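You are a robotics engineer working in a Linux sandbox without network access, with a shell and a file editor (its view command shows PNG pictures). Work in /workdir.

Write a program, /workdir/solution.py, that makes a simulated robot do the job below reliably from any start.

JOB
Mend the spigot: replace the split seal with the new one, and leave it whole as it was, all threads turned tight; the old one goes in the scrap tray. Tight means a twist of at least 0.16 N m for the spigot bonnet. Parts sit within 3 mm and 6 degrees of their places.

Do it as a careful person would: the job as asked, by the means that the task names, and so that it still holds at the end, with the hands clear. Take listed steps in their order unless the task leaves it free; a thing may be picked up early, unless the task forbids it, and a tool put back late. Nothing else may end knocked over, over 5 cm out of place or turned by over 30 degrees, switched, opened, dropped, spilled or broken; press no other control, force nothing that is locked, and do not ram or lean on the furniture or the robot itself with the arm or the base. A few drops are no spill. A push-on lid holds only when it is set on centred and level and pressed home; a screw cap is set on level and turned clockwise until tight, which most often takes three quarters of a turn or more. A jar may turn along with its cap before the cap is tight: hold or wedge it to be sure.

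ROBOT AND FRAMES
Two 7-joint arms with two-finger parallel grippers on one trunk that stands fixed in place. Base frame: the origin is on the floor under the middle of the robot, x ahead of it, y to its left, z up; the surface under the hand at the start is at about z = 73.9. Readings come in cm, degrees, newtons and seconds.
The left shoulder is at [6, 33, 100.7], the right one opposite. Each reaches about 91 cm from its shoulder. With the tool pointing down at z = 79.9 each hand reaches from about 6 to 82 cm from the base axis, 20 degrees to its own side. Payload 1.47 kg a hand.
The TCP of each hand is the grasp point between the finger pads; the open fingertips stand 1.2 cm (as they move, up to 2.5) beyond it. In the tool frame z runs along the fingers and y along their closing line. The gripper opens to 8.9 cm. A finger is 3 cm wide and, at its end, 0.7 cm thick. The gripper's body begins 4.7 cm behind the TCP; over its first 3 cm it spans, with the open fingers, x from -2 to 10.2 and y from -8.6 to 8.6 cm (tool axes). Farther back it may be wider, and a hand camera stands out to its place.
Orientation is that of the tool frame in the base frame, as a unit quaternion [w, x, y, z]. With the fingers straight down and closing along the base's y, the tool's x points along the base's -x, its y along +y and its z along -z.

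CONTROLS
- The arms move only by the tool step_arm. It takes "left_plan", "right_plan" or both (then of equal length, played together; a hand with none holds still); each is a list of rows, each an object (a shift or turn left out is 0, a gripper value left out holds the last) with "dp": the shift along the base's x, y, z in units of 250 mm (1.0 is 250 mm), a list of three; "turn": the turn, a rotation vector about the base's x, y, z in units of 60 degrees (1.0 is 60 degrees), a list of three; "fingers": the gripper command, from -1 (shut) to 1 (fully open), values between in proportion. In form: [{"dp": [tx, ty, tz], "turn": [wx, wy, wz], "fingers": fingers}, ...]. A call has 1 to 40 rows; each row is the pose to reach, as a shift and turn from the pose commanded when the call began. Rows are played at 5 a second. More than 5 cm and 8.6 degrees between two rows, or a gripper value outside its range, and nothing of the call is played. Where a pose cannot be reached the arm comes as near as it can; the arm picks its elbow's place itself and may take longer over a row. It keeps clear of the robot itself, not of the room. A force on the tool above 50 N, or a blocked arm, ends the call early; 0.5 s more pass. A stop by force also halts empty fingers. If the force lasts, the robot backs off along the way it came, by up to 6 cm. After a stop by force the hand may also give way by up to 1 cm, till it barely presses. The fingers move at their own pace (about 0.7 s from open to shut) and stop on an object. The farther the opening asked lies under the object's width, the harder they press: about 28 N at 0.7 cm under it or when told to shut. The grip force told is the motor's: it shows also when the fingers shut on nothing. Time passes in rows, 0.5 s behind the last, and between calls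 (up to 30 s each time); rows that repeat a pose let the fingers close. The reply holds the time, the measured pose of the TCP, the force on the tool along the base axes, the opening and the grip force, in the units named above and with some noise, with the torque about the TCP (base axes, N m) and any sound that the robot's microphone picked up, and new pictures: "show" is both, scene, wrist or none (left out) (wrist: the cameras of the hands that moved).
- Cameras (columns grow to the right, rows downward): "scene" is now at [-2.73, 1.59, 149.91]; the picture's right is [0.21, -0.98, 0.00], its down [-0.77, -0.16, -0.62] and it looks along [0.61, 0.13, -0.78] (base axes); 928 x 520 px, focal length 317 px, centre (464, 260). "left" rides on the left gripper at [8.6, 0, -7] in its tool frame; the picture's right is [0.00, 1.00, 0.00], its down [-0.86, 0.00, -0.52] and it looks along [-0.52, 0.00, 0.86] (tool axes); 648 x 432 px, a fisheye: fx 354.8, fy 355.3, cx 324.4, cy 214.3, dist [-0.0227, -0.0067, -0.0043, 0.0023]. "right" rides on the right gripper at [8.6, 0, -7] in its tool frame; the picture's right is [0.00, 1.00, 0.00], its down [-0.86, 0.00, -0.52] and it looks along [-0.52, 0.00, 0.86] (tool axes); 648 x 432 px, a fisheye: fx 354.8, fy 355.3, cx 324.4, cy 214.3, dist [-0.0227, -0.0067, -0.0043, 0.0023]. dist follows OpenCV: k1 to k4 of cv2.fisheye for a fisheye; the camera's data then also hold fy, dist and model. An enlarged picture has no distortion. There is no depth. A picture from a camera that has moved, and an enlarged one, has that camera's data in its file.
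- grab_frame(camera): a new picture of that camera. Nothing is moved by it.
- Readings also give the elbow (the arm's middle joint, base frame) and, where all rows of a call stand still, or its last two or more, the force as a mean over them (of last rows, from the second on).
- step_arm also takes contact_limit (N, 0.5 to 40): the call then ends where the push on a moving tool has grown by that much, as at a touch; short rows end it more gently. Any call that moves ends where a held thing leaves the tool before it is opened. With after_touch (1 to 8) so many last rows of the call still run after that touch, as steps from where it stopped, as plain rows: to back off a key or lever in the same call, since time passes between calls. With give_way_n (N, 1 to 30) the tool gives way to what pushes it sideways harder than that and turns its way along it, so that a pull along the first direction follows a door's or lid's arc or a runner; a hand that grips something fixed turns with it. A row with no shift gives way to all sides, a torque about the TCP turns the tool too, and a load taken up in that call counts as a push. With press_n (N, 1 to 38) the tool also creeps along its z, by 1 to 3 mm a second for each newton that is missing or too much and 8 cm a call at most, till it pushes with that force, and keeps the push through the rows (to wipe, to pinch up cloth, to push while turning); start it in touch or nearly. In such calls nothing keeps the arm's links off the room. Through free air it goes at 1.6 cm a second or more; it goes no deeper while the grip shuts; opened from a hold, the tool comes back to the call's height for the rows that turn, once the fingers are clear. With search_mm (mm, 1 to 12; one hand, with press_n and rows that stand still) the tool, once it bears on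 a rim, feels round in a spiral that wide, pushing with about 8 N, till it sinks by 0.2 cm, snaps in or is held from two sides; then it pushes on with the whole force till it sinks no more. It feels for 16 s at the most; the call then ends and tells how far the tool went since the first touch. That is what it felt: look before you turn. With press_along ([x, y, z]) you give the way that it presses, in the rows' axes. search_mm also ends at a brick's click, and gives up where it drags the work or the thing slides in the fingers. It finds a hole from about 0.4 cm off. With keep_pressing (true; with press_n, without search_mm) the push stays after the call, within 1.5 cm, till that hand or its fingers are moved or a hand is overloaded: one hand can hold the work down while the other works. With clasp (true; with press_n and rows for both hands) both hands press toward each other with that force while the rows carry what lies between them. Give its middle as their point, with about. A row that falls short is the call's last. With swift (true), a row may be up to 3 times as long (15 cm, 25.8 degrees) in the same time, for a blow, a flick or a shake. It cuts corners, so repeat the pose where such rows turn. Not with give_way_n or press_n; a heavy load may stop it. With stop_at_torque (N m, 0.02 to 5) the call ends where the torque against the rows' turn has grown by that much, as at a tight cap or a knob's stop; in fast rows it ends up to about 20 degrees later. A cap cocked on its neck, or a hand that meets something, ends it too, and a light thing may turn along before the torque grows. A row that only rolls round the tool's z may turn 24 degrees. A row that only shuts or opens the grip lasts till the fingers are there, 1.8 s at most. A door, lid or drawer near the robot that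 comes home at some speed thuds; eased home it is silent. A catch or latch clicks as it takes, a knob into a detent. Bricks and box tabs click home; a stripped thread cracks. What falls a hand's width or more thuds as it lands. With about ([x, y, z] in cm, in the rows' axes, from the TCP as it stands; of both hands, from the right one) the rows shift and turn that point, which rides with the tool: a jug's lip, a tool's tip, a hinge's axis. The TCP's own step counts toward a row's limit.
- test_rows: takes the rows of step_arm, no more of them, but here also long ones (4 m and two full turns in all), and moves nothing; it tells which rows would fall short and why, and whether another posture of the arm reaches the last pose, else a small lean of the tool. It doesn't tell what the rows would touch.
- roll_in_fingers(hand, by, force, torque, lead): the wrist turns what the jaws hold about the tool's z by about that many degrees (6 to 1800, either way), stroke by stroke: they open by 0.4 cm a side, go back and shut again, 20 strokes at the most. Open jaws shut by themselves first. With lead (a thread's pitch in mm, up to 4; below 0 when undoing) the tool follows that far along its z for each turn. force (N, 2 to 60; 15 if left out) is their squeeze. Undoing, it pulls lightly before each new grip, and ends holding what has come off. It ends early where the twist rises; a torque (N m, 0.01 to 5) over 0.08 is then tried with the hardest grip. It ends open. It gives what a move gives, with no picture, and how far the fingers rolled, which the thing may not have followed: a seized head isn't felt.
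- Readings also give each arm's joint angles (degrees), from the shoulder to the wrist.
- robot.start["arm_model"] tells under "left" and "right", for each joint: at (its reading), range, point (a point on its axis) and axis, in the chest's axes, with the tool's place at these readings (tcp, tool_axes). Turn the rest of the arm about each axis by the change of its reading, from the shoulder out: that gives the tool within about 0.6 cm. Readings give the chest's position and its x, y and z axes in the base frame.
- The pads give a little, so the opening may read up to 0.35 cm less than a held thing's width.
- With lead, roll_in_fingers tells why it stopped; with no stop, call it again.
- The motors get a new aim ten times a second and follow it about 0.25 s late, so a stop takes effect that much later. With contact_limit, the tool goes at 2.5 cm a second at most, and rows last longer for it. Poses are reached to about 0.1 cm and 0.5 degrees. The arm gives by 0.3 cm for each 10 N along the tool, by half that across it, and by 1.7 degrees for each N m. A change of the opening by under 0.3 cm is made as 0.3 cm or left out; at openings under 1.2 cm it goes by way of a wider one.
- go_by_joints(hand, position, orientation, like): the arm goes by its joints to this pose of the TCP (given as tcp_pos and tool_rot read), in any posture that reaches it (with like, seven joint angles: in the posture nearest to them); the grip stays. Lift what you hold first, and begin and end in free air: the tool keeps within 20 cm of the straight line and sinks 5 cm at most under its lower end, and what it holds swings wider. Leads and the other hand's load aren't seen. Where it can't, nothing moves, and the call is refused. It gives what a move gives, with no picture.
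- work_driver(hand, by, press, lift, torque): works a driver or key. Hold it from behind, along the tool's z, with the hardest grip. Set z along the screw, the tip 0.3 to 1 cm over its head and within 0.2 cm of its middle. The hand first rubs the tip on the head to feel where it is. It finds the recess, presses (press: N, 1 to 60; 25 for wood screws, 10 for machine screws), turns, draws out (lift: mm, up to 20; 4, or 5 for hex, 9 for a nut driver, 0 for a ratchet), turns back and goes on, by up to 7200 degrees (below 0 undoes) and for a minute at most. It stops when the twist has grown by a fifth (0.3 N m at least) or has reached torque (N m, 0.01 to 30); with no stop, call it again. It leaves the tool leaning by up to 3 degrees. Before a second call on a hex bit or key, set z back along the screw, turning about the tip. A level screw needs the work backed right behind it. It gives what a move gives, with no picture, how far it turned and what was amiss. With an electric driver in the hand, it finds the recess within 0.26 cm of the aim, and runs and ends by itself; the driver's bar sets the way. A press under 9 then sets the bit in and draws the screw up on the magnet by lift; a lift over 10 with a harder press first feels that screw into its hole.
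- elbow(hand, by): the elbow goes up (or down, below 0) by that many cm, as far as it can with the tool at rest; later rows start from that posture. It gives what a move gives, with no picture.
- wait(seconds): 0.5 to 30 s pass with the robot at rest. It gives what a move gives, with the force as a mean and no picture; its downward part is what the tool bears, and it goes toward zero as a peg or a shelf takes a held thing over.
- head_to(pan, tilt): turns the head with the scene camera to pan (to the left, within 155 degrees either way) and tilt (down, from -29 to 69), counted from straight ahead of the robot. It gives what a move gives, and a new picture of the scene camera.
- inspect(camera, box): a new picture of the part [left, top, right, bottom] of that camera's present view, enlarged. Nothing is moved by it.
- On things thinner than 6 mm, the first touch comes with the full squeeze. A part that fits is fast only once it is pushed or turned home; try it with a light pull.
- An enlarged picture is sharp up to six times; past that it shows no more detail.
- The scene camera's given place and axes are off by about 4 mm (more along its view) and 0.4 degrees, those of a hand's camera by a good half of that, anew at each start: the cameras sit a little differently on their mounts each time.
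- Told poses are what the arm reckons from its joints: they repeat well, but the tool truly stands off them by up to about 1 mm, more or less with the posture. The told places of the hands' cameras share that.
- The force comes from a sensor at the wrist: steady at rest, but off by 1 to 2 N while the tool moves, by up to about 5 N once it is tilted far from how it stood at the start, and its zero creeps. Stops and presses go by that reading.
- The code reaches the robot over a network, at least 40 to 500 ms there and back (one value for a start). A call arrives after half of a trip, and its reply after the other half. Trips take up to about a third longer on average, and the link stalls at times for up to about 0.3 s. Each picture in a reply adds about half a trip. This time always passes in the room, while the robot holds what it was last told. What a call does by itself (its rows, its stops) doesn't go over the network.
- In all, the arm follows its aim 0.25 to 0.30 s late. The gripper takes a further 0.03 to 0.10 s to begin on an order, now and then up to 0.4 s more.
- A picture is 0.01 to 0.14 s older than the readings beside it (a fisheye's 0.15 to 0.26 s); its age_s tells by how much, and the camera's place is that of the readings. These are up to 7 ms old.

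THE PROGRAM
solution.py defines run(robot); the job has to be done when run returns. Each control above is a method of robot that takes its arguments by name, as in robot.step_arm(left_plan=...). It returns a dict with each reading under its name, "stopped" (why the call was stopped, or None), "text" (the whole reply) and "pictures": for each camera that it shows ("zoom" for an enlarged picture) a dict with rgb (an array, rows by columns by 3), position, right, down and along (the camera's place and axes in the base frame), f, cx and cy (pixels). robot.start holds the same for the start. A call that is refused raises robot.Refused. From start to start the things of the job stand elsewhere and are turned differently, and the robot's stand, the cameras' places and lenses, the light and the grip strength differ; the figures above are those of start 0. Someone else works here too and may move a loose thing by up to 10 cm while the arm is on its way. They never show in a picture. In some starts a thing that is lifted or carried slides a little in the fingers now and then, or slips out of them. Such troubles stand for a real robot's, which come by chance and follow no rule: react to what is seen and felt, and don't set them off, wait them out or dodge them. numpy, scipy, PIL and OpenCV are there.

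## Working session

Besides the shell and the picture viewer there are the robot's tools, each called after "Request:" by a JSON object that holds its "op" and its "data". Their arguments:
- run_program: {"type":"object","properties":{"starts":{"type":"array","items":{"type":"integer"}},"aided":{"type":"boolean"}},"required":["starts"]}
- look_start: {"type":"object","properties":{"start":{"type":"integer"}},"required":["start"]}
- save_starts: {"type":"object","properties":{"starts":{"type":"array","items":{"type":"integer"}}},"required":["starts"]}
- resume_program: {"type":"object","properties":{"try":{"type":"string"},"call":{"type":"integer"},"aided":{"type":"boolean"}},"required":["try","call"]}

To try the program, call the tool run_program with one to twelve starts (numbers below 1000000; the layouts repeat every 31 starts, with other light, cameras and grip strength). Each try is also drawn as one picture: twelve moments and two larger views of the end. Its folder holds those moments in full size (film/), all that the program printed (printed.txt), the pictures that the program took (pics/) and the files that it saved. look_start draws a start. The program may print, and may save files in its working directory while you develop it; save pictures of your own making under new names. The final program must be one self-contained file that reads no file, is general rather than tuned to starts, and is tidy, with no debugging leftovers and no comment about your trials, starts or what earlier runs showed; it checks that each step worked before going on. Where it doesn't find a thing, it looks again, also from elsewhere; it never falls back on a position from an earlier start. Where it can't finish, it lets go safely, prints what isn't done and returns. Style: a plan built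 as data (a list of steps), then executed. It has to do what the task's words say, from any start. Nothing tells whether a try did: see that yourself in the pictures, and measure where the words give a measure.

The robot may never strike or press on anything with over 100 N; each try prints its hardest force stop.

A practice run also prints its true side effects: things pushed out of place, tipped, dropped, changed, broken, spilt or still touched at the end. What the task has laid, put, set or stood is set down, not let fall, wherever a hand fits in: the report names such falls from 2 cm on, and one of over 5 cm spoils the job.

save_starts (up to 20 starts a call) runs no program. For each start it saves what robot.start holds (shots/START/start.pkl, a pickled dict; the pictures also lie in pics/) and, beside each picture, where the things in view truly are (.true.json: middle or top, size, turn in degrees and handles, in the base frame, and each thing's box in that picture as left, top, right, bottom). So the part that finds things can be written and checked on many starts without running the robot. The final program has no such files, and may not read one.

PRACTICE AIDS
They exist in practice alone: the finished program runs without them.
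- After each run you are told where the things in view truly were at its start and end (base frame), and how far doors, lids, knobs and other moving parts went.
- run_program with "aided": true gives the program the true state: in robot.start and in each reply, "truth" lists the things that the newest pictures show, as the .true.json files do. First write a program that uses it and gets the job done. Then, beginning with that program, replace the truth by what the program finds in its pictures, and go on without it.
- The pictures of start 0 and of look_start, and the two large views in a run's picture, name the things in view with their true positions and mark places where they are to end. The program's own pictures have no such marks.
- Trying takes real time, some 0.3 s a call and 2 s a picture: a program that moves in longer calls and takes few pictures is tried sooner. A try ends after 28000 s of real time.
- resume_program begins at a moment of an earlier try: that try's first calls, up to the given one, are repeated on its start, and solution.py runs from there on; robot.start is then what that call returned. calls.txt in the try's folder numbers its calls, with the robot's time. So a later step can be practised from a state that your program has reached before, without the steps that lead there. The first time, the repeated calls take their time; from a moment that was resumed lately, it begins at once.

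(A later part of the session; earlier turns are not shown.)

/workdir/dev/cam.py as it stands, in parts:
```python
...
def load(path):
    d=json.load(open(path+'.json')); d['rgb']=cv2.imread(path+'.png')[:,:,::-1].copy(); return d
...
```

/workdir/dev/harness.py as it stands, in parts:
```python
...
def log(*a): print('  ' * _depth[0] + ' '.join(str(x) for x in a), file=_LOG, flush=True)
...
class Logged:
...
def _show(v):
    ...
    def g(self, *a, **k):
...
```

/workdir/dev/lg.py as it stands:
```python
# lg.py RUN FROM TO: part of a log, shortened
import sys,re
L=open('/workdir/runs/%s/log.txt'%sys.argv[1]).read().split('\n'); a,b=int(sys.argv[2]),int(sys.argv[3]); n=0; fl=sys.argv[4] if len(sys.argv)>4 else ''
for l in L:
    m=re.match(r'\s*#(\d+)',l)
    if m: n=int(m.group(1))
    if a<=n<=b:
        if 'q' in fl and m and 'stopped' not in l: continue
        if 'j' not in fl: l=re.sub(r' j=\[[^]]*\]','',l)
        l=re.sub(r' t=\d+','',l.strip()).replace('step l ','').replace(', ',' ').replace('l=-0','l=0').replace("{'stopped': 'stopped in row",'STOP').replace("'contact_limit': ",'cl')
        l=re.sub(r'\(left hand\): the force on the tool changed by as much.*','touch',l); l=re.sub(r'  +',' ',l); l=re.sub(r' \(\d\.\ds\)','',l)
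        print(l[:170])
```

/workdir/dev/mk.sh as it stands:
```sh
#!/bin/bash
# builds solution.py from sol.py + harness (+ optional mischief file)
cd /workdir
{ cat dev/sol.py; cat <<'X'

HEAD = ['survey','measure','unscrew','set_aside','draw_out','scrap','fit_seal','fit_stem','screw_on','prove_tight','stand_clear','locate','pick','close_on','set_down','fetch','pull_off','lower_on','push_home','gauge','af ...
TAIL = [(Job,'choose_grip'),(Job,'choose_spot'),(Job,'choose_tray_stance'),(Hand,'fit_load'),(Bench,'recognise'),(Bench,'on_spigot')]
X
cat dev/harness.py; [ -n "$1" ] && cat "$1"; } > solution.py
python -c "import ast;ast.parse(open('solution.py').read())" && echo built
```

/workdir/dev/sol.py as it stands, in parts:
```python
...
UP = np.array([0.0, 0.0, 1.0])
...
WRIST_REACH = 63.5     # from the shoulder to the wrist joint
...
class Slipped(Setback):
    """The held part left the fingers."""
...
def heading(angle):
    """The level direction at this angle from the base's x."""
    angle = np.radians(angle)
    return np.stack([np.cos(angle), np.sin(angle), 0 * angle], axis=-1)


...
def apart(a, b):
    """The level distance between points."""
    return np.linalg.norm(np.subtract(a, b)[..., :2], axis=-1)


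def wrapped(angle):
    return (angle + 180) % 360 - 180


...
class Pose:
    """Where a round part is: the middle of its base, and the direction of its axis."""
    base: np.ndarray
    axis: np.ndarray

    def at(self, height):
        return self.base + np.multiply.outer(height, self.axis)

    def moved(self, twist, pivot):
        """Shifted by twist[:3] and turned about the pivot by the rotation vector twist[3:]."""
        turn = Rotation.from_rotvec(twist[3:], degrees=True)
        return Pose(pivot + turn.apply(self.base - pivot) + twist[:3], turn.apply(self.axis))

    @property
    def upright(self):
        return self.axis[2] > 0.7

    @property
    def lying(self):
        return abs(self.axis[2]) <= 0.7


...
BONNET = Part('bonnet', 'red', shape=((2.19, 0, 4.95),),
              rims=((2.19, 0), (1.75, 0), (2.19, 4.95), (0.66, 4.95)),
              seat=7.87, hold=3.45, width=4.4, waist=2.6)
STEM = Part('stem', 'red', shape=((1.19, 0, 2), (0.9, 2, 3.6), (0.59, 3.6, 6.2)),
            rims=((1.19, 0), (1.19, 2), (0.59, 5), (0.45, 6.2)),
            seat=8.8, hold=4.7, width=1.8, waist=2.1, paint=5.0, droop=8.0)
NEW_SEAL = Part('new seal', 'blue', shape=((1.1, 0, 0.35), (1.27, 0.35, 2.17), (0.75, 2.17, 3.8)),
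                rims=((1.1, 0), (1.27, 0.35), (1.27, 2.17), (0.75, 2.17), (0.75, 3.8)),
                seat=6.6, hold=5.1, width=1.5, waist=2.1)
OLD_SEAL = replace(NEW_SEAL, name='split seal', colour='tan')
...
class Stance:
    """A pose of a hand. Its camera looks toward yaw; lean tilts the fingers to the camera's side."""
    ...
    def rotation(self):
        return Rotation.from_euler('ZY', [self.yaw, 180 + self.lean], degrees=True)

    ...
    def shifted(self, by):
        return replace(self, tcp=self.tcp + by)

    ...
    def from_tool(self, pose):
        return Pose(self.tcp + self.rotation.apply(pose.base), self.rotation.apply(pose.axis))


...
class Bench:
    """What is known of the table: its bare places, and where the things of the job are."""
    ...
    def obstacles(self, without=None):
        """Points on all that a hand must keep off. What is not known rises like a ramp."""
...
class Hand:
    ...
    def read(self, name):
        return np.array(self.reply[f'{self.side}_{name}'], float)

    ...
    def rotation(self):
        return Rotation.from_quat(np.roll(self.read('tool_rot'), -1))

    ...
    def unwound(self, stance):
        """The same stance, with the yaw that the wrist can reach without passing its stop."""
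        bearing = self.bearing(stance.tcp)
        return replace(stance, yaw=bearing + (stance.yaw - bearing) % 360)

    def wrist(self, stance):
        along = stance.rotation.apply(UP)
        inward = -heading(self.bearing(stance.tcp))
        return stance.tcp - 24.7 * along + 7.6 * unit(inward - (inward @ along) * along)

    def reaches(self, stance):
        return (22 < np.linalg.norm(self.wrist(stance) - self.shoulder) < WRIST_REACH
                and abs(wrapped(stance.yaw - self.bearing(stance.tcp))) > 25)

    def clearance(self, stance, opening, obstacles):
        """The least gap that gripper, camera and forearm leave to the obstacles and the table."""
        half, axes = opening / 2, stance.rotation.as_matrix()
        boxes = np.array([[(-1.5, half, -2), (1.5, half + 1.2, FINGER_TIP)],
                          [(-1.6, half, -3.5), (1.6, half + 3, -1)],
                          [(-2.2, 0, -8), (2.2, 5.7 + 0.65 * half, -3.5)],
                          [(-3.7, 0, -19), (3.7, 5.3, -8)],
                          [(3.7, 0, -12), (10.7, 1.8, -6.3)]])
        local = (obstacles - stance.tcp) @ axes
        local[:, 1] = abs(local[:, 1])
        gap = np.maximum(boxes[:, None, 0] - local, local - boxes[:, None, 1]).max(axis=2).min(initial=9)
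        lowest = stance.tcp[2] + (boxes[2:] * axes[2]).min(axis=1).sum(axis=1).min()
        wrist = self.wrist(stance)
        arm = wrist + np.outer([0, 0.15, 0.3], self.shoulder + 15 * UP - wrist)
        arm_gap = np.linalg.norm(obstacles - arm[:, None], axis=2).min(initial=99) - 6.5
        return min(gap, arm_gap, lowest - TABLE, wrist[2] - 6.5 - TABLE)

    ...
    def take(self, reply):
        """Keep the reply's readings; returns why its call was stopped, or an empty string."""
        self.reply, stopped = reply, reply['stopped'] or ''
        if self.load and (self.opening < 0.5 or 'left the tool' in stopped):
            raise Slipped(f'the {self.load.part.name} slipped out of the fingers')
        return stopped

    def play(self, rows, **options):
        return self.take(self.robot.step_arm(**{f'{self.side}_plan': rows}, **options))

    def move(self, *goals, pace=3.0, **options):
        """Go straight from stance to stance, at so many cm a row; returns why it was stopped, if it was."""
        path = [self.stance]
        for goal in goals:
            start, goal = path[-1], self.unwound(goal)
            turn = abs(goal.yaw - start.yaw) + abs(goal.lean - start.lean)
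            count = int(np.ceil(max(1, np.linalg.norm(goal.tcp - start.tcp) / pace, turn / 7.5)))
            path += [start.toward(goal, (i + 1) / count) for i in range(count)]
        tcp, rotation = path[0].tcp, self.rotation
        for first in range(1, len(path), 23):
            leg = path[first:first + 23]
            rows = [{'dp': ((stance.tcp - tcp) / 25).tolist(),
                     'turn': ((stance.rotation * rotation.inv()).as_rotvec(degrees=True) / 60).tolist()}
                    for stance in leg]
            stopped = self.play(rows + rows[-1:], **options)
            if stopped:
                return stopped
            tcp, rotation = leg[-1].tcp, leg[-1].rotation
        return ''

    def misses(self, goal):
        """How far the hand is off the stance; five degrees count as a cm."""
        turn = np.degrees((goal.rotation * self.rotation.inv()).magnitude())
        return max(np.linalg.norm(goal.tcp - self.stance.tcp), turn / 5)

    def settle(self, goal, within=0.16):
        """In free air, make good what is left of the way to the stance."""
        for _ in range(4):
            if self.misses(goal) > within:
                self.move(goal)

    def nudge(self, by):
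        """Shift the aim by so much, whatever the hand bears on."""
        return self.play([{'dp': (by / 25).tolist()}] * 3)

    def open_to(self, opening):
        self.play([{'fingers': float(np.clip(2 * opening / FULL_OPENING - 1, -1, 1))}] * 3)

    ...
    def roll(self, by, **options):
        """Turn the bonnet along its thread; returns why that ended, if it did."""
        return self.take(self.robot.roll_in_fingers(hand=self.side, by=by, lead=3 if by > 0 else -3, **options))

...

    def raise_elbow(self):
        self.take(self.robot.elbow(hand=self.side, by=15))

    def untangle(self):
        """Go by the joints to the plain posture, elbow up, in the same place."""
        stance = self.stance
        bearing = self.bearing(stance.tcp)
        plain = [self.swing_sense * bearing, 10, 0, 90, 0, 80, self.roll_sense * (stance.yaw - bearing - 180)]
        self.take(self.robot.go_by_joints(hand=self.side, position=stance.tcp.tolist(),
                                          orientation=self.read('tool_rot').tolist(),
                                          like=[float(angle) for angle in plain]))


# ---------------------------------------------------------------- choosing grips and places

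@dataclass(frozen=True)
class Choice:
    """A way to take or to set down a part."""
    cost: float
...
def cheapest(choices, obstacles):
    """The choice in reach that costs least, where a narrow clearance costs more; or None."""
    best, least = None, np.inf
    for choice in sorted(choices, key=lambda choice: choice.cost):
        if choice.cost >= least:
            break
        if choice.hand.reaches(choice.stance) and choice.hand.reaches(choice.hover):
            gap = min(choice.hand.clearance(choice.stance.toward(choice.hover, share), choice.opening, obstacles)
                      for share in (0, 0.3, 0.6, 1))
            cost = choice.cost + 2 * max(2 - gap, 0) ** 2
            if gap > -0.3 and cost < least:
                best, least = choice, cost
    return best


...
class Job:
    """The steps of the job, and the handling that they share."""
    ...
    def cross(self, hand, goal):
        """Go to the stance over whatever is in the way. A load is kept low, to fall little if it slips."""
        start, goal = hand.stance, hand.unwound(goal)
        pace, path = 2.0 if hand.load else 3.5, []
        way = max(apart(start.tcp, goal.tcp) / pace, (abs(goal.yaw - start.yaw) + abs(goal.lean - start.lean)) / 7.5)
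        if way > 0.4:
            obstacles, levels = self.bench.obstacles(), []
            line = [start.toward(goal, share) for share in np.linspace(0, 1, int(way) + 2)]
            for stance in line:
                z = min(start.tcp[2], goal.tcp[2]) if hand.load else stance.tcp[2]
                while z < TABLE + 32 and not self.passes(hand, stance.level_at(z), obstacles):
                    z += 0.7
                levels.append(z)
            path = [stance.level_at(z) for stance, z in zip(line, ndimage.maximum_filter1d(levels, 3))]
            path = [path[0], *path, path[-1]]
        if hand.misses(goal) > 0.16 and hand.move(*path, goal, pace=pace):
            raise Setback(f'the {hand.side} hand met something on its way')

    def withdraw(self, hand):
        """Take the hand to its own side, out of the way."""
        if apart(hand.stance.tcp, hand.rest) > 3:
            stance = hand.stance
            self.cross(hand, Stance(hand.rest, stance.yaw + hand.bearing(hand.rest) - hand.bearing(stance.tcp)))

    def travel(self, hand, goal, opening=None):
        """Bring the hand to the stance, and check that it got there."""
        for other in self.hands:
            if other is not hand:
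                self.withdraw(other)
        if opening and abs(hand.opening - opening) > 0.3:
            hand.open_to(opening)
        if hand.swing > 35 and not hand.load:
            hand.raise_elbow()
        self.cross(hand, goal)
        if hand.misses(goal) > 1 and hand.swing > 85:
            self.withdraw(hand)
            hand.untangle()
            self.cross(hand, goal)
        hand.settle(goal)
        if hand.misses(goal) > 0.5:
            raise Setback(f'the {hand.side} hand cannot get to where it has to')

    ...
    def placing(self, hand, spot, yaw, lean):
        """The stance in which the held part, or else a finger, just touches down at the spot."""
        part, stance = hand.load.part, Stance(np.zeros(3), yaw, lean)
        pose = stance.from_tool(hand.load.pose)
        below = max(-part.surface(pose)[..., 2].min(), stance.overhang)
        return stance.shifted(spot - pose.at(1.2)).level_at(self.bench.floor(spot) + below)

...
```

Request:
{"op": "run_program", "data": {"starts": [13,7,15,6,9,11,12,14], "aided": true}}

```text
start 13: the program ran to its end; ended at 453 s after 184 calls; force stops 0; side effects: none; picture: runs/017_start13/film.png
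truly, at the start (base frame, cm): new seal middle [40.5, -11.6, 75.9], turned -152.0 degrees; spigot stem middle [60.0, 0.0, 85.9], turned -90.0 degrees; spigot bonnet middle [60.0, 0.0, 84.4], turned -90.0 degrees; scrap top [60.1, -25.6, 74.4], turned 74.0 degrees
truly, at the end (base frame, cm): spigot stem middle [60.0, 0.0, 85.9], turned -90.0 degrees; spigot bonnet middle [60.0, 0.0, 84.4], turned -38.0 degrees; split seal middle [60.2, -25.6, 76.3], turned -42.0 degrees; scrap top [60.1, -25.6, 74.4], turned 74.0 degrees; dispenser knob middle [53.9, 53.9, 76.2], turned -90.0 degrees; portion wheel middle [42.2, 53.0, 76.1], turned -90.0 degrees; granola name card middle [60.5, 53.9, 76.1], turned -90.0 degrees; dispenser knob middle [53.9, 61.5, 76.2], turned -90.0 degrees; portion wheel middle [42.2, 61.5, 76.1], turned -90.0 degrees; wheel chute middle [68.5, 52.5, 77.3], turned -90.0 degrees; almonds name card middle [60.5, 61.5, 76.1], turned -90.0 degrees; drying rest middle [55.0, 61.5, 74.9], turned -90.0 degrees; dispenser knob middle [53.9, 69.1, 76.2], turned -90.0 degrees; scrap tray middle [60.1, -25.6, 75.1], turned 74.0 degrees; wheel chute middle [68.5, 61.5, 77.3], turned -90.0 degrees
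The spigot is mended.
calls 184 time 453 cpu 9

start 7: the program ran to its end; ended at 519 s after 253 calls; force stops 0; side effects: none; picture: runs/017_start7/film.png
truly, at the start (base frame, cm): new seal middle [72.8, -5.9, 75.9], turned 153.0 degrees; spigot stem middle [60.0, 5.0, 85.9], turned -90.0 degrees; spigot bonnet middle [60.0, 5.0, 84.4], turned -90.0 degrees; scrap top [55.9, -20.3, 74.4], turned -123.0 degrees; scrap tray middle [55.9, -20.3, 75.1], turned -123.0 degrees
truly, at the end (base frame, cm): spigot stem middle [60.1, 5.0, 85.9], turned -90.0 degrees; spigot bonnet middle [64.0, 34.0, 76.5], turned -79.0 degrees; split seal middle [55.9, -20.3, 76.3], turned -29.0 degrees; scrap top [55.9, -20.3, 74.4], turned -123.0 degrees; wheel chute middle [68.5, 57.5, 77.3], turned -90.0 degrees; granola name card middle [60.5, 58.9, 76.1], turned -90.0 degrees; dispenser knob middle [53.9, 58.9, 76.2], turned -90.0 degrees; portion wheel middle [42.2, 58.0, 76.1], turned -90.0 degrees; almonds name card middle [60.5, 66.5, 76.1], turned -90.0 degrees; wheel chute middle [68.5, 66.5, 77.3], turned -90.0 degrees; drying rest middle [55.0, 66.5, 74.9], turned -90.0 degrees; dispenser knob middle [53.9, 66.5, 76.2], turned -90.0 degrees; portion wheel middle [42.2, 66.5, 76.1], turned -90.0 degrees; scrap tray middle [55.9, -20.3, 75.1], turned -123.0 degrees; dispenser knob middle [53.9, 74.1, 76.2], turned -90.0 degrees; spigot leaflet middle [88.0, -1.8, 87.3], turned -85.0 degrees
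Setback: the bonnet slipped out of the fingers.
Setback: the left hand cannot get to where it has to.
Setback: the left hand cannot get to where it has to.
Setback: the left hand cannot get to where it has to.
Setback: the left hand cannot get to where it has to.
Setback: the left hand cannot get to where it has to.
Not done: screw the bonnet on (the left hand cannot get to where it has to); check that the bonnet is tight.
calls 253 time 519 cpu 13

start 15: the program ran to its end; ended at 515 s after 207 calls; force stops 0; side effects: none; picture: runs/017_start15/film.png
truly, at the start (base frame, cm): new seal middle [71.7, 0.0, 75.9], turned 160.0 degrees; spigot stem middle [65.0, 10.0, 85.9], turned -90.0 degrees; spigot bonnet middle [65.0, 10.0, 84.4], turned -90.0 degrees; scrap top [63.4, -10.7, 74.4], turned -88.0 degrees
truly, at the end (base frame, cm): spigot stem middle [65.0, 9.9, 85.9], turned -90.0 degrees; spigot bonnet middle [65.0, 10.0, 84.4], turned -41.0 degrees; split seal middle [63.3, -10.8, 76.3], turned 0.0 degrees; scrap top [63.4, -10.8, 74.4], turned -88.0 degrees; portion wheel middle [47.2, 63.0, 76.1], turned -90.0 degrees; dispenser knob middle [58.9, 63.9, 76.2], turned -90.0 degrees; granola name card middle [65.5, 63.9, 76.1], turned -90.0 degrees; portion wheel middle [47.2, 71.5, 76.1], turned -90.0 degrees; dispenser knob middle [58.9, 71.5, 76.2], turned -90.0 degrees; wheel chute middle [73.5, 62.5, 77.3], turned -90.0 degrees; drying rest middle [60.0, 71.5, 74.9], turned -90.0 degrees; almonds name card middle [65.5, 71.5, 76.1], turned -90.0 degrees
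The spigot is mended.
calls 207 time 515 cpu 10

start 6: the program ran to its end; ended at 440 s after 179 calls; force stops 0; side effects: none; picture: runs/017_start6/film.png
truly, at the start (base frame, cm): new seal middle [54.5, 4.8, 75.9], turned 147.0 degrees; spigot stem middle [65.0, 15.0, 85.9], turned -90.0 degrees; spigot bonnet middle [65.0, 15.0, 84.4], turned -90.0 degrees; scrap top [51.9, -6.5, 74.4], turned 1.0 degrees; scrap tray middle [51.9, -6.5, 75.1], turned 1.0 degrees
truly, at the end (base frame, cm): spigot stem middle [65.0, 15.0, 85.9], turned -90.0 degrees; spigot bonnet middle [65.0, 15.0, 84.4], turned -2.0 degrees; split seal middle [51.9, -6.2, 76.3], turned -90.0 degrees; scrap top [51.9, -6.6, 74.4], turned 1.0 degrees; portion wheel middle [47.2, 68.0, 76.1], turned -90.0 degrees; dispenser knob middle [58.9, 68.9, 76.2], turned -90.0 degrees; granola name card middle [65.5, 68.9, 76.1], turned -90.0 degrees; portion wheel middle [47.2, 76.5, 76.1], turned -90.0 degrees; dispenser knob middle [58.9, 76.5, 76.2], turned -90.0 degrees; wheel chute middle [73.5, 67.5, 77.3], turned -90.0 degrees
The spigot is mended.
calls 179 time 440 cpu 8

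start 9: the program ran to its end; ended at 439 s after 178 calls; force stops 0; side effects: none; picture: runs/017_start9/film.png
truly, at the start (base frame, cm): new seal middle [51.2, -2.4, 75.9], turned -23.0 degrees; spigot stem middle [65.0, 5.0, 85.9], turned -90.0 degrees; spigot bonnet middle [65.0, 5.0, 84.4], turned -90.0 degrees; scrap top [66.0, -11.4, 74.4], turned 35.0 degrees
truly, at the end (base frame, cm): spigot stem middle [65.0, 5.0, 85.9], turned -90.0 degrees; spigot bonnet middle [65.0, 5.0, 84.4], turned -44.0 degrees; split seal middle [66.0, -11.4, 76.3], turned -60.0 degrees; scrap top [66.0, -11.4, 74.4], turned 35.0 degrees; portion wheel middle [47.2, 58.0, 76.1], turned -90.0 degrees; dispenser knob middle [58.9, 58.9, 76.2], turned -90.0 degrees; portion wheel middle [47.2, 66.5, 76.1], turned -90.0 degrees; granola name card middle [65.5, 58.9, 76.1], turned -90.0 degrees; dispenser knob middle [58.9, 66.5, 76.2], turned -90.0 degrees; drying rest middle [60.0, 66.5, 74.9], turned -90.0 degrees; wheel chute middle [73.5, 57.5, 77.3], turned -90.0 degrees; almonds name card middle [65.5, 66.5, 76.1], turned -90.0 degrees; dispenser knob middle [58.9, 74.1, 76.2], turned -90.0 degrees; wheel chute middle [73.5, 66.5, 77.3], turned -90.0 degrees
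The spigot is mended.
calls 178 time 439 cpu 8

start 11: the program ran to its end; ended at 485 s after 189 calls; force stops 0; side effects: none; picture: runs/017_start11/film.png
truly, at the start (base frame, cm): new seal middle [46.8, -1.4, 75.9], turned -47.0 degrees; spigot stem middle [60.0, 5.0, 85.9], turned -90.0 degrees; spigot bonnet middle [60.0, 5.0, 84.4], turned -90.0 degrees; scrap top [46.1, -14.6, 74.4], turned 54.0 degrees; scrap tray middle [46.1, -14.6, 75.1], turned 54.0 degrees
truly, at the end (base frame, cm): spigot stem middle [60.1, 5.0, 85.9], turned -91.0 degrees; spigot bonnet middle [60.0, 5.0, 84.4], turned -59.0 degrees; split seal middle [45.8, -14.5, 76.3], turned -30.0 degrees; scrap top [46.1, -14.7, 74.4], turned 54.0 degrees; dispenser knob middle [53.9, 58.9, 76.2], turned -90.0 degrees; portion wheel middle [42.2, 58.0, 76.1], turned -90.0 degrees; granola name card middle [60.5, 58.9, 76.1], turned -90.0 degrees; dispenser knob middle [53.9, 66.5, 76.2], turned -90.0 degrees; wheel chute middle [68.5, 57.5, 77.3], turned -90.0 degrees; portion wheel middle [42.2, 66.5, 76.1], turned -90.0 degrees; almonds name card middle [60.5, 66.5, 76.1], turned -90.0 degrees; drying rest middle [55.0, 66.5, 74.9], turned -90.0 degrees; wheel chute middle [68.5, 66.5, 77.3], turned -90.0 degrees; dispenser knob middle [53.9, 74.1, 76.2], turned -90.0 degrees; scrap tray middle [46.1, -14.7, 75.1], turned 54.0 degrees
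Setback: the bonnet was not where the fingers went.
The spigot is mended.
calls 189 time 485 cpu 9

start 12: the program ran to its end; ended at 506 s after 182 calls; force stops 0; side effects: none; picture: runs/017_start12/film.png
truly, at the start (base frame, cm): new seal middle [66.4, -0.8, 75.9], turned -124.0 degrees; spigot stem middle [65.0, 15.0, 85.9], turned -90.0 degrees; spigot bonnet middle [65.0, 15.0, 84.4], turned -90.0 degrees; scrap top [52.9, -7.2, 74.4], turned 167.0 degrees; scrap tray middle [52.9, -7.2, 75.1], turned 167.0 degrees
truly, at the end (base frame, cm): spigot stem middle [65.1, 15.0, 85.9], turned -90.0 degrees; spigot bonnet middle [65.0, 15.0, 84.4], turned 0.0 degrees; split seal middle [53.0, -6.8, 76.3], turned -105.0 degrees; scrap top [52.9, -7.2, 74.4], turned 167.0 degrees; portion wheel middle [47.2, 68.0, 76.1], turned -90.0 degrees; dispenser knob middle [58.9, 68.9, 76.2], turned -90.0 degrees; granola name card middle [65.5, 68.9, 76.1], turned -90.0 degrees; portion wheel middle [47.2, 76.5, 76.1], turned -90.0 degrees; dispenser knob middle [58.9, 76.5, 76.2], turned -90.0 degrees; wheel chute middle [73.5, 67.5, 77.3], turned -90.0 degrees
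The spigot is mended.
calls 182 time 506 cpu 8

start 14: the program ran to its end; ended at 517 s after 186 calls; force stops 0; side effects: none; picture: runs/017_start14/film.png
truly, at the start (base frame, cm): new seal middle [42.9, 13.9, 75.9], turned -53.0 degrees; spigot stem middle [55.0, 15.0, 85.9], turned -90.0 degrees; spigot bonnet middle [55.0, 15.0, 84.4], turned -90.0 degrees; scrap top [63.4, 0.5, 74.4], turned 42.0 degrees; scrap tray middle [63.4, 0.5, 75.1], turned 42.0 degrees
truly, at the end (base frame, cm): spigot stem middle [55.0, 14.9, 85.9], turned -106.0 degrees; spigot bonnet middle [55.0, 15.0, 84.4], turned -7.0 degrees; split seal middle [63.2, 0.7, 76.3], turned -45.0 degrees; scrap top [63.4, 0.5, 74.4], turned 42.0 degrees; dispenser knob middle [48.9, 68.9, 76.2], turned -90.0 degrees; granola name card middle [55.5, 68.9, 76.1], turned -90.0 degrees; portion wheel middle [37.2, 68.0, 76.1], turned -90.0 degrees; wheel chute middle [63.5, 67.5, 77.3], turned -90.0 degrees; dispenser knob middle [48.9, 76.5, 76.2], turned -90.0 degrees; almonds name card middle [55.5, 76.5, 76.1], turned -90.0 degrees; drying rest middle [50.0, 76.5, 74.9], turned -90.0 degrees; portion wheel middle [37.2, 76.5, 76.1], turned -90.0 degrees
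Setback: the new seal was not where the fingers went.
The spigot is mended.
calls 186 time 517 cpu 9
```

```bash
cd /workdir && python dev/sm.py 017; n=$(grep -a -B1 "Slipped" runs/017_start7/log.txt | grep -ao "#[0-9]*" | head -1 | tr -d '#'); python dev/lg.py 017_start7 $((n-3)) $((n+42)) j | cut -c1-150
```

```text
017_start6 179 calls pipe  [ 1.   -0.08  0.   ] Fmax 24 Tmax 0.28 err [0.08 0.06 0.08] spig #1:.75/.71 load min 0.63 elbows 2
017_start7 253 calls pipe  [0.98 0.19 0.   ] Fmax 26 Tmax 0.06 err [0.13 0.15 0.08] spig #1:.76/.76 #1:.63/.63 load min 0.59 elbows 3
      #179 !! lower_on Slipped the bonnet slipped out of the fingers
      #224 !! pick Setback the left hand cannot get to where it has to
      #231 !! pick Setback the left hand cannot get to where it has to
      #238 !! pick Setback the left hand cannot get to where it has to
      #245 !! pick Setback the left hand cannot get to where it has to
      #252 !! pick Setback the left hand cannot get to where it has to
017_start9 178 calls pipe  [0.98 0.2  0.   ] Fmax 23 Tmax 0.31 err [0.06 0.12 0.08] spig #1:.76/.72 #1:.63/.60 load min 0.61 elbows 0
017_start11 189 calls pipe  [1.   0.03 0.   ] Fmax 24 Tmax 0.30 err [0.11 0.09 0.1 ] spig #1:.74/.73 load min 0.58 elbows 1
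      #156 !! close_on Setback the bonnet was not where the fingers went
017_start12 182 calls pipe  [1.   0.06 0.   ] Fmax 24 Tmax 0.30 err [0.12 0.09 0.07] spig  load min 0.58 elbows 2
017_start13 184 calls pipe  [1.   0.06 0.   ] Fmax 27 Tmax 0.30 err [0.12 0.06 0.11] spig  load min 0.59 elbows 1
017_start14 186 calls pipe  [1.   0.01 0.   ] Fmax 23 Tmax 0.43 err [0.04 0.13 0.18] spig #1:.76/.73 #1:.66/.61 load min 0.61 elbows 1
      #97 !! close_on Setback the new seal was not where the fingers went
017_start15 207 calls pipe  [ 1.   -0.07  0.   ] Fmax 21 Tmax 0.29 err [0.18 0.24 0.12] spig  load min 0.40 elbows 3
#176 p=[62.08 19.99 77.44] y=75 l=0 F=[0.0 -0.1 0.7] T=0.00 o=4.24 j=[-4 36 20 102 -17 44 -81]
#178 look left
= fit_load bonnet (P([-0.01 -0. 3.56] [-0.01 0. -1. ]) 0.67) err [-0.01 0.02 -0.15] tilt 0
= pick left
= fetch left
#179 p=[60.9 11.46 91.52] y=83 l=0 F=[0.1 -0.2 1.0] T=0.00 o=0.00 j=[3 27 23 91 -12 64 -68] STOP 13 (left hand): the held thing left the tool; the com
!! lower_on Slipped the bonnet slipped out of the fingers
> after_slip
#180 p=[60.89 11.44 91.52] y=83 l=0 F=[0.1 0.2 0.4] T=0.00 o=6.60 j=[3 27 23 91 -12 64 -68]
#181 wait l p=[60.89 11.44 91.53] y=83 l=0 F=[0.2 0.1 0.4] T=-0.01 o=6.60 j=[3 27 23 91 -12 64 -68] {'seconds': 1.5}
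> screw_on
> lower_on bonnet 15.00 8.85
> fetch bonnet
> pick bonnet
> locate bonnet
#183 look left
score 0.04 next 0.03 least 0.50
= on_spigot bonnet None
= recognise bonnet None
= choose_grip bonnet C(1.4 left S([60.9 11.46 77.45] y285 l0) w4.4)
#184 p=[60.89 11.44 91.53] y=83 l=0 F=[0.0 0.1 0.5] T=-0.01 o=6.99 j=[3 27 23 91 -12 64 -68]
#185 p=[60.92 11.46 88.08] y=233 l=0 F=[-0.1 -0.3 0.5] T=0.00 o=6.99 j=[21 28 0 94 0 58 74]
#186 p=[60.93 11.53 85.98] y=285 l=0 F=[-0.2 -0.2 0.5] T=0.00 o=6.99 j=[28 29 -8 96 5 56 123]
#188 look left
score 0.00 next 0.00 least 0.50
= on_spigot bonnet None
= recognise bonnet None
= choose_grip bonnet C(0.0 left S([60.04 4.98 88.32] y90 l0) w4.4)
#189 p=[60.25 6.34 93.88] y=133 l=0 F=[-0.2 0.1 0.5] T=-0.01 o=6.99 j=[14 28 16 85 -8 68 -16]
#190 p=[60.02 4.94 94.8] y=90 l=0 F=[-0.3 0.1 0.4] T=-0.01 o=6.99 j=[10 30 23 82 -12 70 -55]
#192 look left
score 0.04 next 0.03 least 0.50
= on_spigot bonnet None
= recognise bonnet None
#193 look scene
= choose_grip bonnet C(0.0 left S([63.34 36.73 77.45] y90 l0) w4.4)
#194 p=[63.36 36.74 86.04] y=90 l=0 F=[-0.1 0.1 0.5] T=0.00 o=6.99 j=[-16 27 15 100 -8 54 -88]
#196 look left
score 0.75 next 0.66 least 0.38
= recognise bonnet P([63.08 34.14 76.19] [0.56 0.83 0. ]) err [ 0.06 -0.01 -0.01] tilt 90
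= locate P([63.08 34.14 76.19] [0.56 0.83 0. ]) err [ 0.06 -0.01 -0.01] tilt 90
= choose_grip bonnet C(3.8 left S([64.84 36.76 77.25] y236 l-28) w4.4)
#197 p=[64.66 36.73 86.03] y=218 l=-25 F=[0.1 -0.5 0.2] T=-0.04 o=6.99 j=[-6 50 -4 61 14 92 26]
#198 p=[64.83 36.75 85.96] y=236 l=-28 F=[0.1 -0.8 0.6] T=-0.04 o=6.99 j=[-9 47 -5 66 23 88 38]
#200 look left
score 0.77 next 0.59 least 0.38
= recognise bonnet P([63.01 34.1 76.19] [0.56 0.83 0. ]) err [ 0.01 -0.05 -0.01] tilt 90
> close_on left bonnet P([63.01 34.1 76.19] [0.56 0.83 0. ]) C(3.8 left S([64.79 36.72 77.25] y236 l-28) w4.4)
#201 p=[64.78 36.69 77.23] y=236 l=-28 F=[-0.1 -0.8 0.5] T=-0.03 o=6.99 j=[-8 54 -4 69 23 80 36] {cl6}
#203 look left
#204 p=[64.78 36.7 77.22] y=236 l=-28 F=[0.0 -0.7 0.4] T=-0.03 o=4.32 j=[-8 54 -4 69 23 80 36]
#206 look left
= fit_load bonnet (P([-2.29 -0.01 2.5 ] [ 0.88 0. -0.47]) 0.69) err [-0.03 -0.1 -0.11] tilt 90
= pick left
> set_down left .
= choose_spot bonnet C(1.0 left S([63.43 35.14 77.15] y236 l62) w4.3)
#207 p=[63.47 35.15 81.67] y=236 l=62 F=[-1.3 0.8 0.1] T=-0.20 o=4.24 j=[66 51 -60 120 -53 23 129]
#209 look left
= choose_spot bonnet C(0.8 left S([63.43 33.14 77.15] y236 l62) w4.2)
#210 p=[63.4 33.12 81.62] y=236 l=62 F=[-1.2 0.9 0.0] T=-0.20 o=4.24 j=[67 51 -59 119 -52 25 129]
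#211 p=[63.44 33.15 78.35] y=236 l=62 F=[-1.0 1.0 0.3] T=-0.18 o=4.24 j=[65 56 -56 117 -51 23 131] {cl4}
#212 p=[63.41 33.22 77.22] y=236 l=62 F=[-1.5 0.6 0.9] T=-0.20 o=4.24 j=[65 57 -56 117 -50 23 132] {cl3} STOP 8 touch
#213 p=[63.41 33.21 77.22] y=236 l=62 F=[-1.3 0.7 0.5] T=-0.20 o=6.47 j=[65 57 -56 117 -50 23 132]
#214 p=[63.44 33.21 84.22] y=236 l=62 F=[-1.2 0.8 0.4] T=-0.20 o=6.47 j=[69 47 -61 120 -51 27 125]
= set_down True
> pick bonnet
> locate bonnet
#216 look left
score 0.69 next 0.48 least 0.38
= recognise bonnet P([64.07 34.15 74. ] [0. 0. 1.]) err [ 0.07 0.15 -0.03] tilt 0
= locate P([64.07 34.15 74. ] [0. 0. 1.]) err [ 0.07 0.15 -0.03] tilt 0
= choose_grip bonnet C(0.0 left S([64.07 34.15 77.45] y90 l0) w4.4)
#217 p=[63.44 33.2 84.21] y=236 l=62 F=[-1.2 1.0 0.4] T=-0.22 o=6.96 j=[69 47 -61 120 -51 27 125]
#218 elbo l p=[63.43 33.16 84.19] y=236 l=62 F=[-1.2 0.7 0.3] T=-0.19 o=6.96 j=[42 31 -29 117 -76 46 137] {'by': 15}
#219 p=[63.82 33.93 85.56] y=127 l=16 F=[-0.3 -0.2 0.7] T=0.01 o=6.96 j=[-4 54 -10 55 -156 -66 109]
#220 p=[63.78 33.94 85.99] y=105 l=7 F=[-0.2 -0.2 0.8] T=0.00 o=6.96 j=[5 75 -62 27 -114 -91 88]
#221 p=[63.62 33.92 86.0] y=104 l=7 F=[-0.1 -0.1 0.6] T=-0.01 o=6.96 j=[6 76 -66 28 -111 -92 86]
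```

```bash
cd /workdir && python dev/lg.py 017_start11 148 160 q; python dev/lg.py 017_start14 90 100 q; cat > dev/ed.py <<'E'
p='/workdir/dev/sol.py'; S=[open(p).read()]
def rep(a,b):
    assert S[0].count(a)==1,(S[0].count(a),a)
    S[0]=S[0].replace(a,b)
def between(a,b,new):
    s=S[0]; assert s.count(a)==1,(s.count(a),a)
    i=s.index(a); j=s.index(b,i+1); S[0]=s[:i]+new+s[j:]
def save(): open(p,'w').write(S[0])
E
cd dev && python - <<'E'
from ed import *
between('    def reaches(self, stance):','    def clearance(self','''    def outward(self, stance):
        """How far the fingers point away from the shoulder; far out, the wrist would tip over."""
        return stance.rotation.apply(UP) @ heading(self.bearing(stance.tcp))

    def reaches(self, stance):
        return (22 < np.linalg.norm(self.wrist(stance) - self.shoulder) < WRIST_REACH
                and abs(wrapped(stance.yaw - self.bearing(stance.tcp))) > 25 and self.outward(stance) < 0.6)

''')
rep('''            start, goal = path[-1], self.unwound(goal)
''','''            start = path[-1]
            goal = replace(goal, yaw=start.yaw + wrapped(goal.yaw - start.yaw))
''')
rep('''        return self.play([{'dp': (by / 25).tolist()}] * 3)''','''        count = int(np.linalg.norm(by) / 3) + 1
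        return self.play([{'dp': (by / 25 * min(row / count, 1)).tolist()} for row in range(1, count + 3)])''')
between('    @property\n    def swing(self):','# ---------------------------------------------------------------- choosing grips','''    def raise_elbow(self):
        """Bring the elbow back up if it has swung aside."""
        stance = self.stance
        swing = self.swing_sense * self.read('joint angles')[0] - self.bearing(stance.tcp)
        if abs(swing) > 35 and abs(stance.lean) < 5:
            self.take(self.robot.elbow(hand=self.side, by=15))

    def untangle(self):
        """Rise to the resting place, and there take the plain posture: elbow up, wrist unwound."""
        self.nudge(10 * UP)
        self.nudge(self.rest - self.stance.tcp)
        bearing = self.bearing(self.rest)
        orientation = np.roll(Stance(self.rest, bearing + 180).rotation.as_quat(), 1)
        self.take(self.robot.go_by_joints(hand=self.side, position=self.rest.tolist(), orientation=orientation.tolist(),
                                          like=[float(self.swing_sense * bearing), 0, 0, 100, 0, 85, 0]))


''')
rep("            cost = choice.cost + 2 * max(2 - gap, 0) ** 2\n","            cost = choice.cost + 2 * max(2 - gap, 0) ** 2 + 5 * max(choice.hand.outward(choice.stance) - 0.25, 0)\n")
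rep('''        start, goal = hand.stance, hand.unwound(goal)
        pace, path =''','''        start, goal = hand.stance, hand.unwound(goal)
        if abs(goal.yaw - start.yaw) > 30 and max(start.lean, goal.lean) > 25:
            self.cross(hand, replace(start, lean=min(start.lean, 0)))
            self.cross(hand, replace(goal, lean=min(goal.lean, 0)))
            start = hand.stance
        pace, path =''')
rep('''        if hand.swing > 35 and not hand.load:
            hand.raise_elbow()
        self.cross(hand, goal)
        if hand.misses(goal) > 1 and hand.swing > 85:
            self.withdraw(hand)
            hand.untangle()
            self.cross(hand, goal)
        hand.settle(goal)
''','''        if not hand.load:
            hand.raise_elbow()
        self.cross(hand, goal)
        hand.settle(goal)
        if hand.misses(goal) > 0.5:
            hand.untangle()
            self.cross(hand, goal)
            hand.settle(goal)
''')
save()
E
cat > mis1.py <<'E'


# ======================= dev mischief: drop the parts on purpose =======================
MODE = 'low'
def mischief(g):
    seed = int(abs(g.start['left_tcp_pos'][0]) * 100 + abs(g.start['right_tcp_pos'][1]) * 1e4) + SALT
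    rng = np.random.default_rng(seed)
    plan = {p.name: int(rng.integers(0, 2)) if p in (BONNET, STEM) else 0 for p in (BONNET, STEM, OLD_SEAL, NEW_SEAL)}
    flip = {p: rng.random() < 0.3 for p in plan}
    travel = Job.travel
    def t(self, hand, goal, opening=None):
        if hand.load and hand.load.part.name in plan and hand.load.lean == 0:
            name = hand.load.part.name
            if plan[name] == (1 if BONNET not in self.bench.fitted and NEW_SEAL in self.bench.fitted else 0):
                del plan[name]
                for _ in range(300):
                    r, a = rng.uniform(*RANGE), rng.uniform(0, 360)
                    spot = self.bench.spigot + r * heading(a)
                    if rng.random() < 0.15: spot = self.bench.tray.base + rng.uniform(-4, 4, 3) * [1, 1, 0]
                    st = self.placing(hand, spot, rng.uniform(0, 360), rng.choice(LEANS)).shifted(rng.uniform(*DROP) * UP)
                    o = self.bench.obstacles()
                    if hand.reaches(st) and hand.reaches(st.shifted(7 * UP)) and hand.outward(st) < 0.3 and spot[0] > self.bench.spigot[0] - 14 and min(hand.clearance(st.shifted(k * UP), 6, o) for k in (0, 2, 4)) > 1 \
                            and apart(st.from_tool(hand.load.pose).at(2), self.bench.spigot) > 5.5: break
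                else: return travel(self, hand, goal, opening)
                log('MISCHIEF drop', name, _show(st), 'r %.0f a %.0f' % (r, a), 'flip' if flip[name] else '')
                self.cross(hand, st.shifted(4 * UP)); hand.move(st, pace=1, contact_limit=4)
                load, hand.load = hand.load, None
                hand.open_to(hand.opening + 2.5); hand.move(hand.stance.shifted(7 * UP)); hand.load = load
                raise Slipped('dropped on purpose')
        return travel(self, hand, goal, opening)
    Job.travel = t
    rec = Bench.recognise
    def r(self, view, part, near):
        pose = rec(self, view, part, near)
        if pose and flip[part.name] and part is BONNET:
            if pose.lying: return Pose(pose.at(part.length), -pose.axis)
            if pose.axis[2] < -0.9: flip[part.name] = False
        return pose
    Bench.recognise = r
SALT, RANGE, DROP, LEANS = 0, (5, 18), (0.5, 3), (55, 65, 70)
E
./mk.sh dev/mis1.py
```

```text
score 0.00 next 0.00 least 0.50
= on_spigot bonnet None
score 0.73 next 0.55 least 0.38
= recognise bonnet P([64.02 18.03 74. ] [0. 0. 1.]) err [ 0.02 0.03 -0.03] tilt 0
= locate P([64.02 18.03 74. ] [0. 0. 1.]) err [ 0.02 0.03 -0.03] tilt 0
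= choose_grip bonnet C(0.4 left S([64.02 18.03 77.45] y45 l0) w4.4)
score 0.00 next 0.00 least 0.50
= on_spigot bonnet None
score 0.74 next 0.55 least 0.38
= recognise bonnet P([64.02 18.02 74. ] [0. 0. 1.]) err [ 0.02 0.02 -0.03] tilt 0
> close_on left bonnet P([64.02 18.02 74. ] [0. 0. 1.]) C(0.4 left S([64.02 18.02 77.45] y45 l0) w4.4)
!! close_on Setback the bonnet was not where the fingers went
> screw_on
> lower_on bonnet 15.00 8.85
> fetch bonnet
> pick bonnet
> locate bonnet
score 0.00 next 0.00 least 0.50
= on_spigot bonnet None
score 0.77 next 0.58 least 0.38
= recognise bonnet P([71.02 11.55 74. ] [0. 0. 1.]) err [-0.08 0.05 -0.03] tilt 0
= locate P([71.02 11.55 74. ] [0. 0. 1.]) err [-0.08 0.05 -0.03] tilt 0
= choose_grip bonnet C(0.0 left S([71.02 11.55 77.45] y90 l0) w4.4)
score 0.00 next 0.00 least 0.50
= on_spigot new seal None
score 0.66 next 0.52 least 0.38
= recognise new seal P([42.88 13.96 74. ] [0. 0. 1.]) err [-0.02 0.06 0. ] tilt 0
= locate P([42.88 13.96 74. ] [0. 0. 1.]) err [-0.02 0.06 0. ] tilt 0
= choose_grip new seal C(0.0 left S([42.88 13.96 79.1 ] y90 l0) w1.5)
score 0.00 next 0.00 least 0.50
= on_spigot new seal None
score 0.67 next 0.54 least 0.38
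= recognise new seal P([42.88 13.95 74. ] [0. 0. 1.]) err [-0.02 0.05 0. ] tilt 0
> close_on left new seal P([42.88 13.95 74. ] [0. 0. 1.]) C(0.0 left S([42.88 13.95 79.1 ] y90 l0) w1.5)
!! close_on Setback the new seal was not where the fingers went
> fit_seal new seal
> lower_on new seal 9.05 8.45
> fetch new seal
> pick new seal
> locate new seal
score 0.00 next 0.00 least 0.50
= on_spigot new seal None
score 0.66 next 0.53 least 0.38
= recognise new seal P([37.38 11.54 74. ] [0. 0. 1.]) err [-0.02 0.04 0. ] tilt 0
= locate P([37.38 11.54 74. ] [0. 0. 1.]) err [-0.02 0.04 0. ] tilt 0
= choose_grip new seal C(0.0 left S([37.38 11.54 79.1 ] y90 l0) w1.5)
built
```

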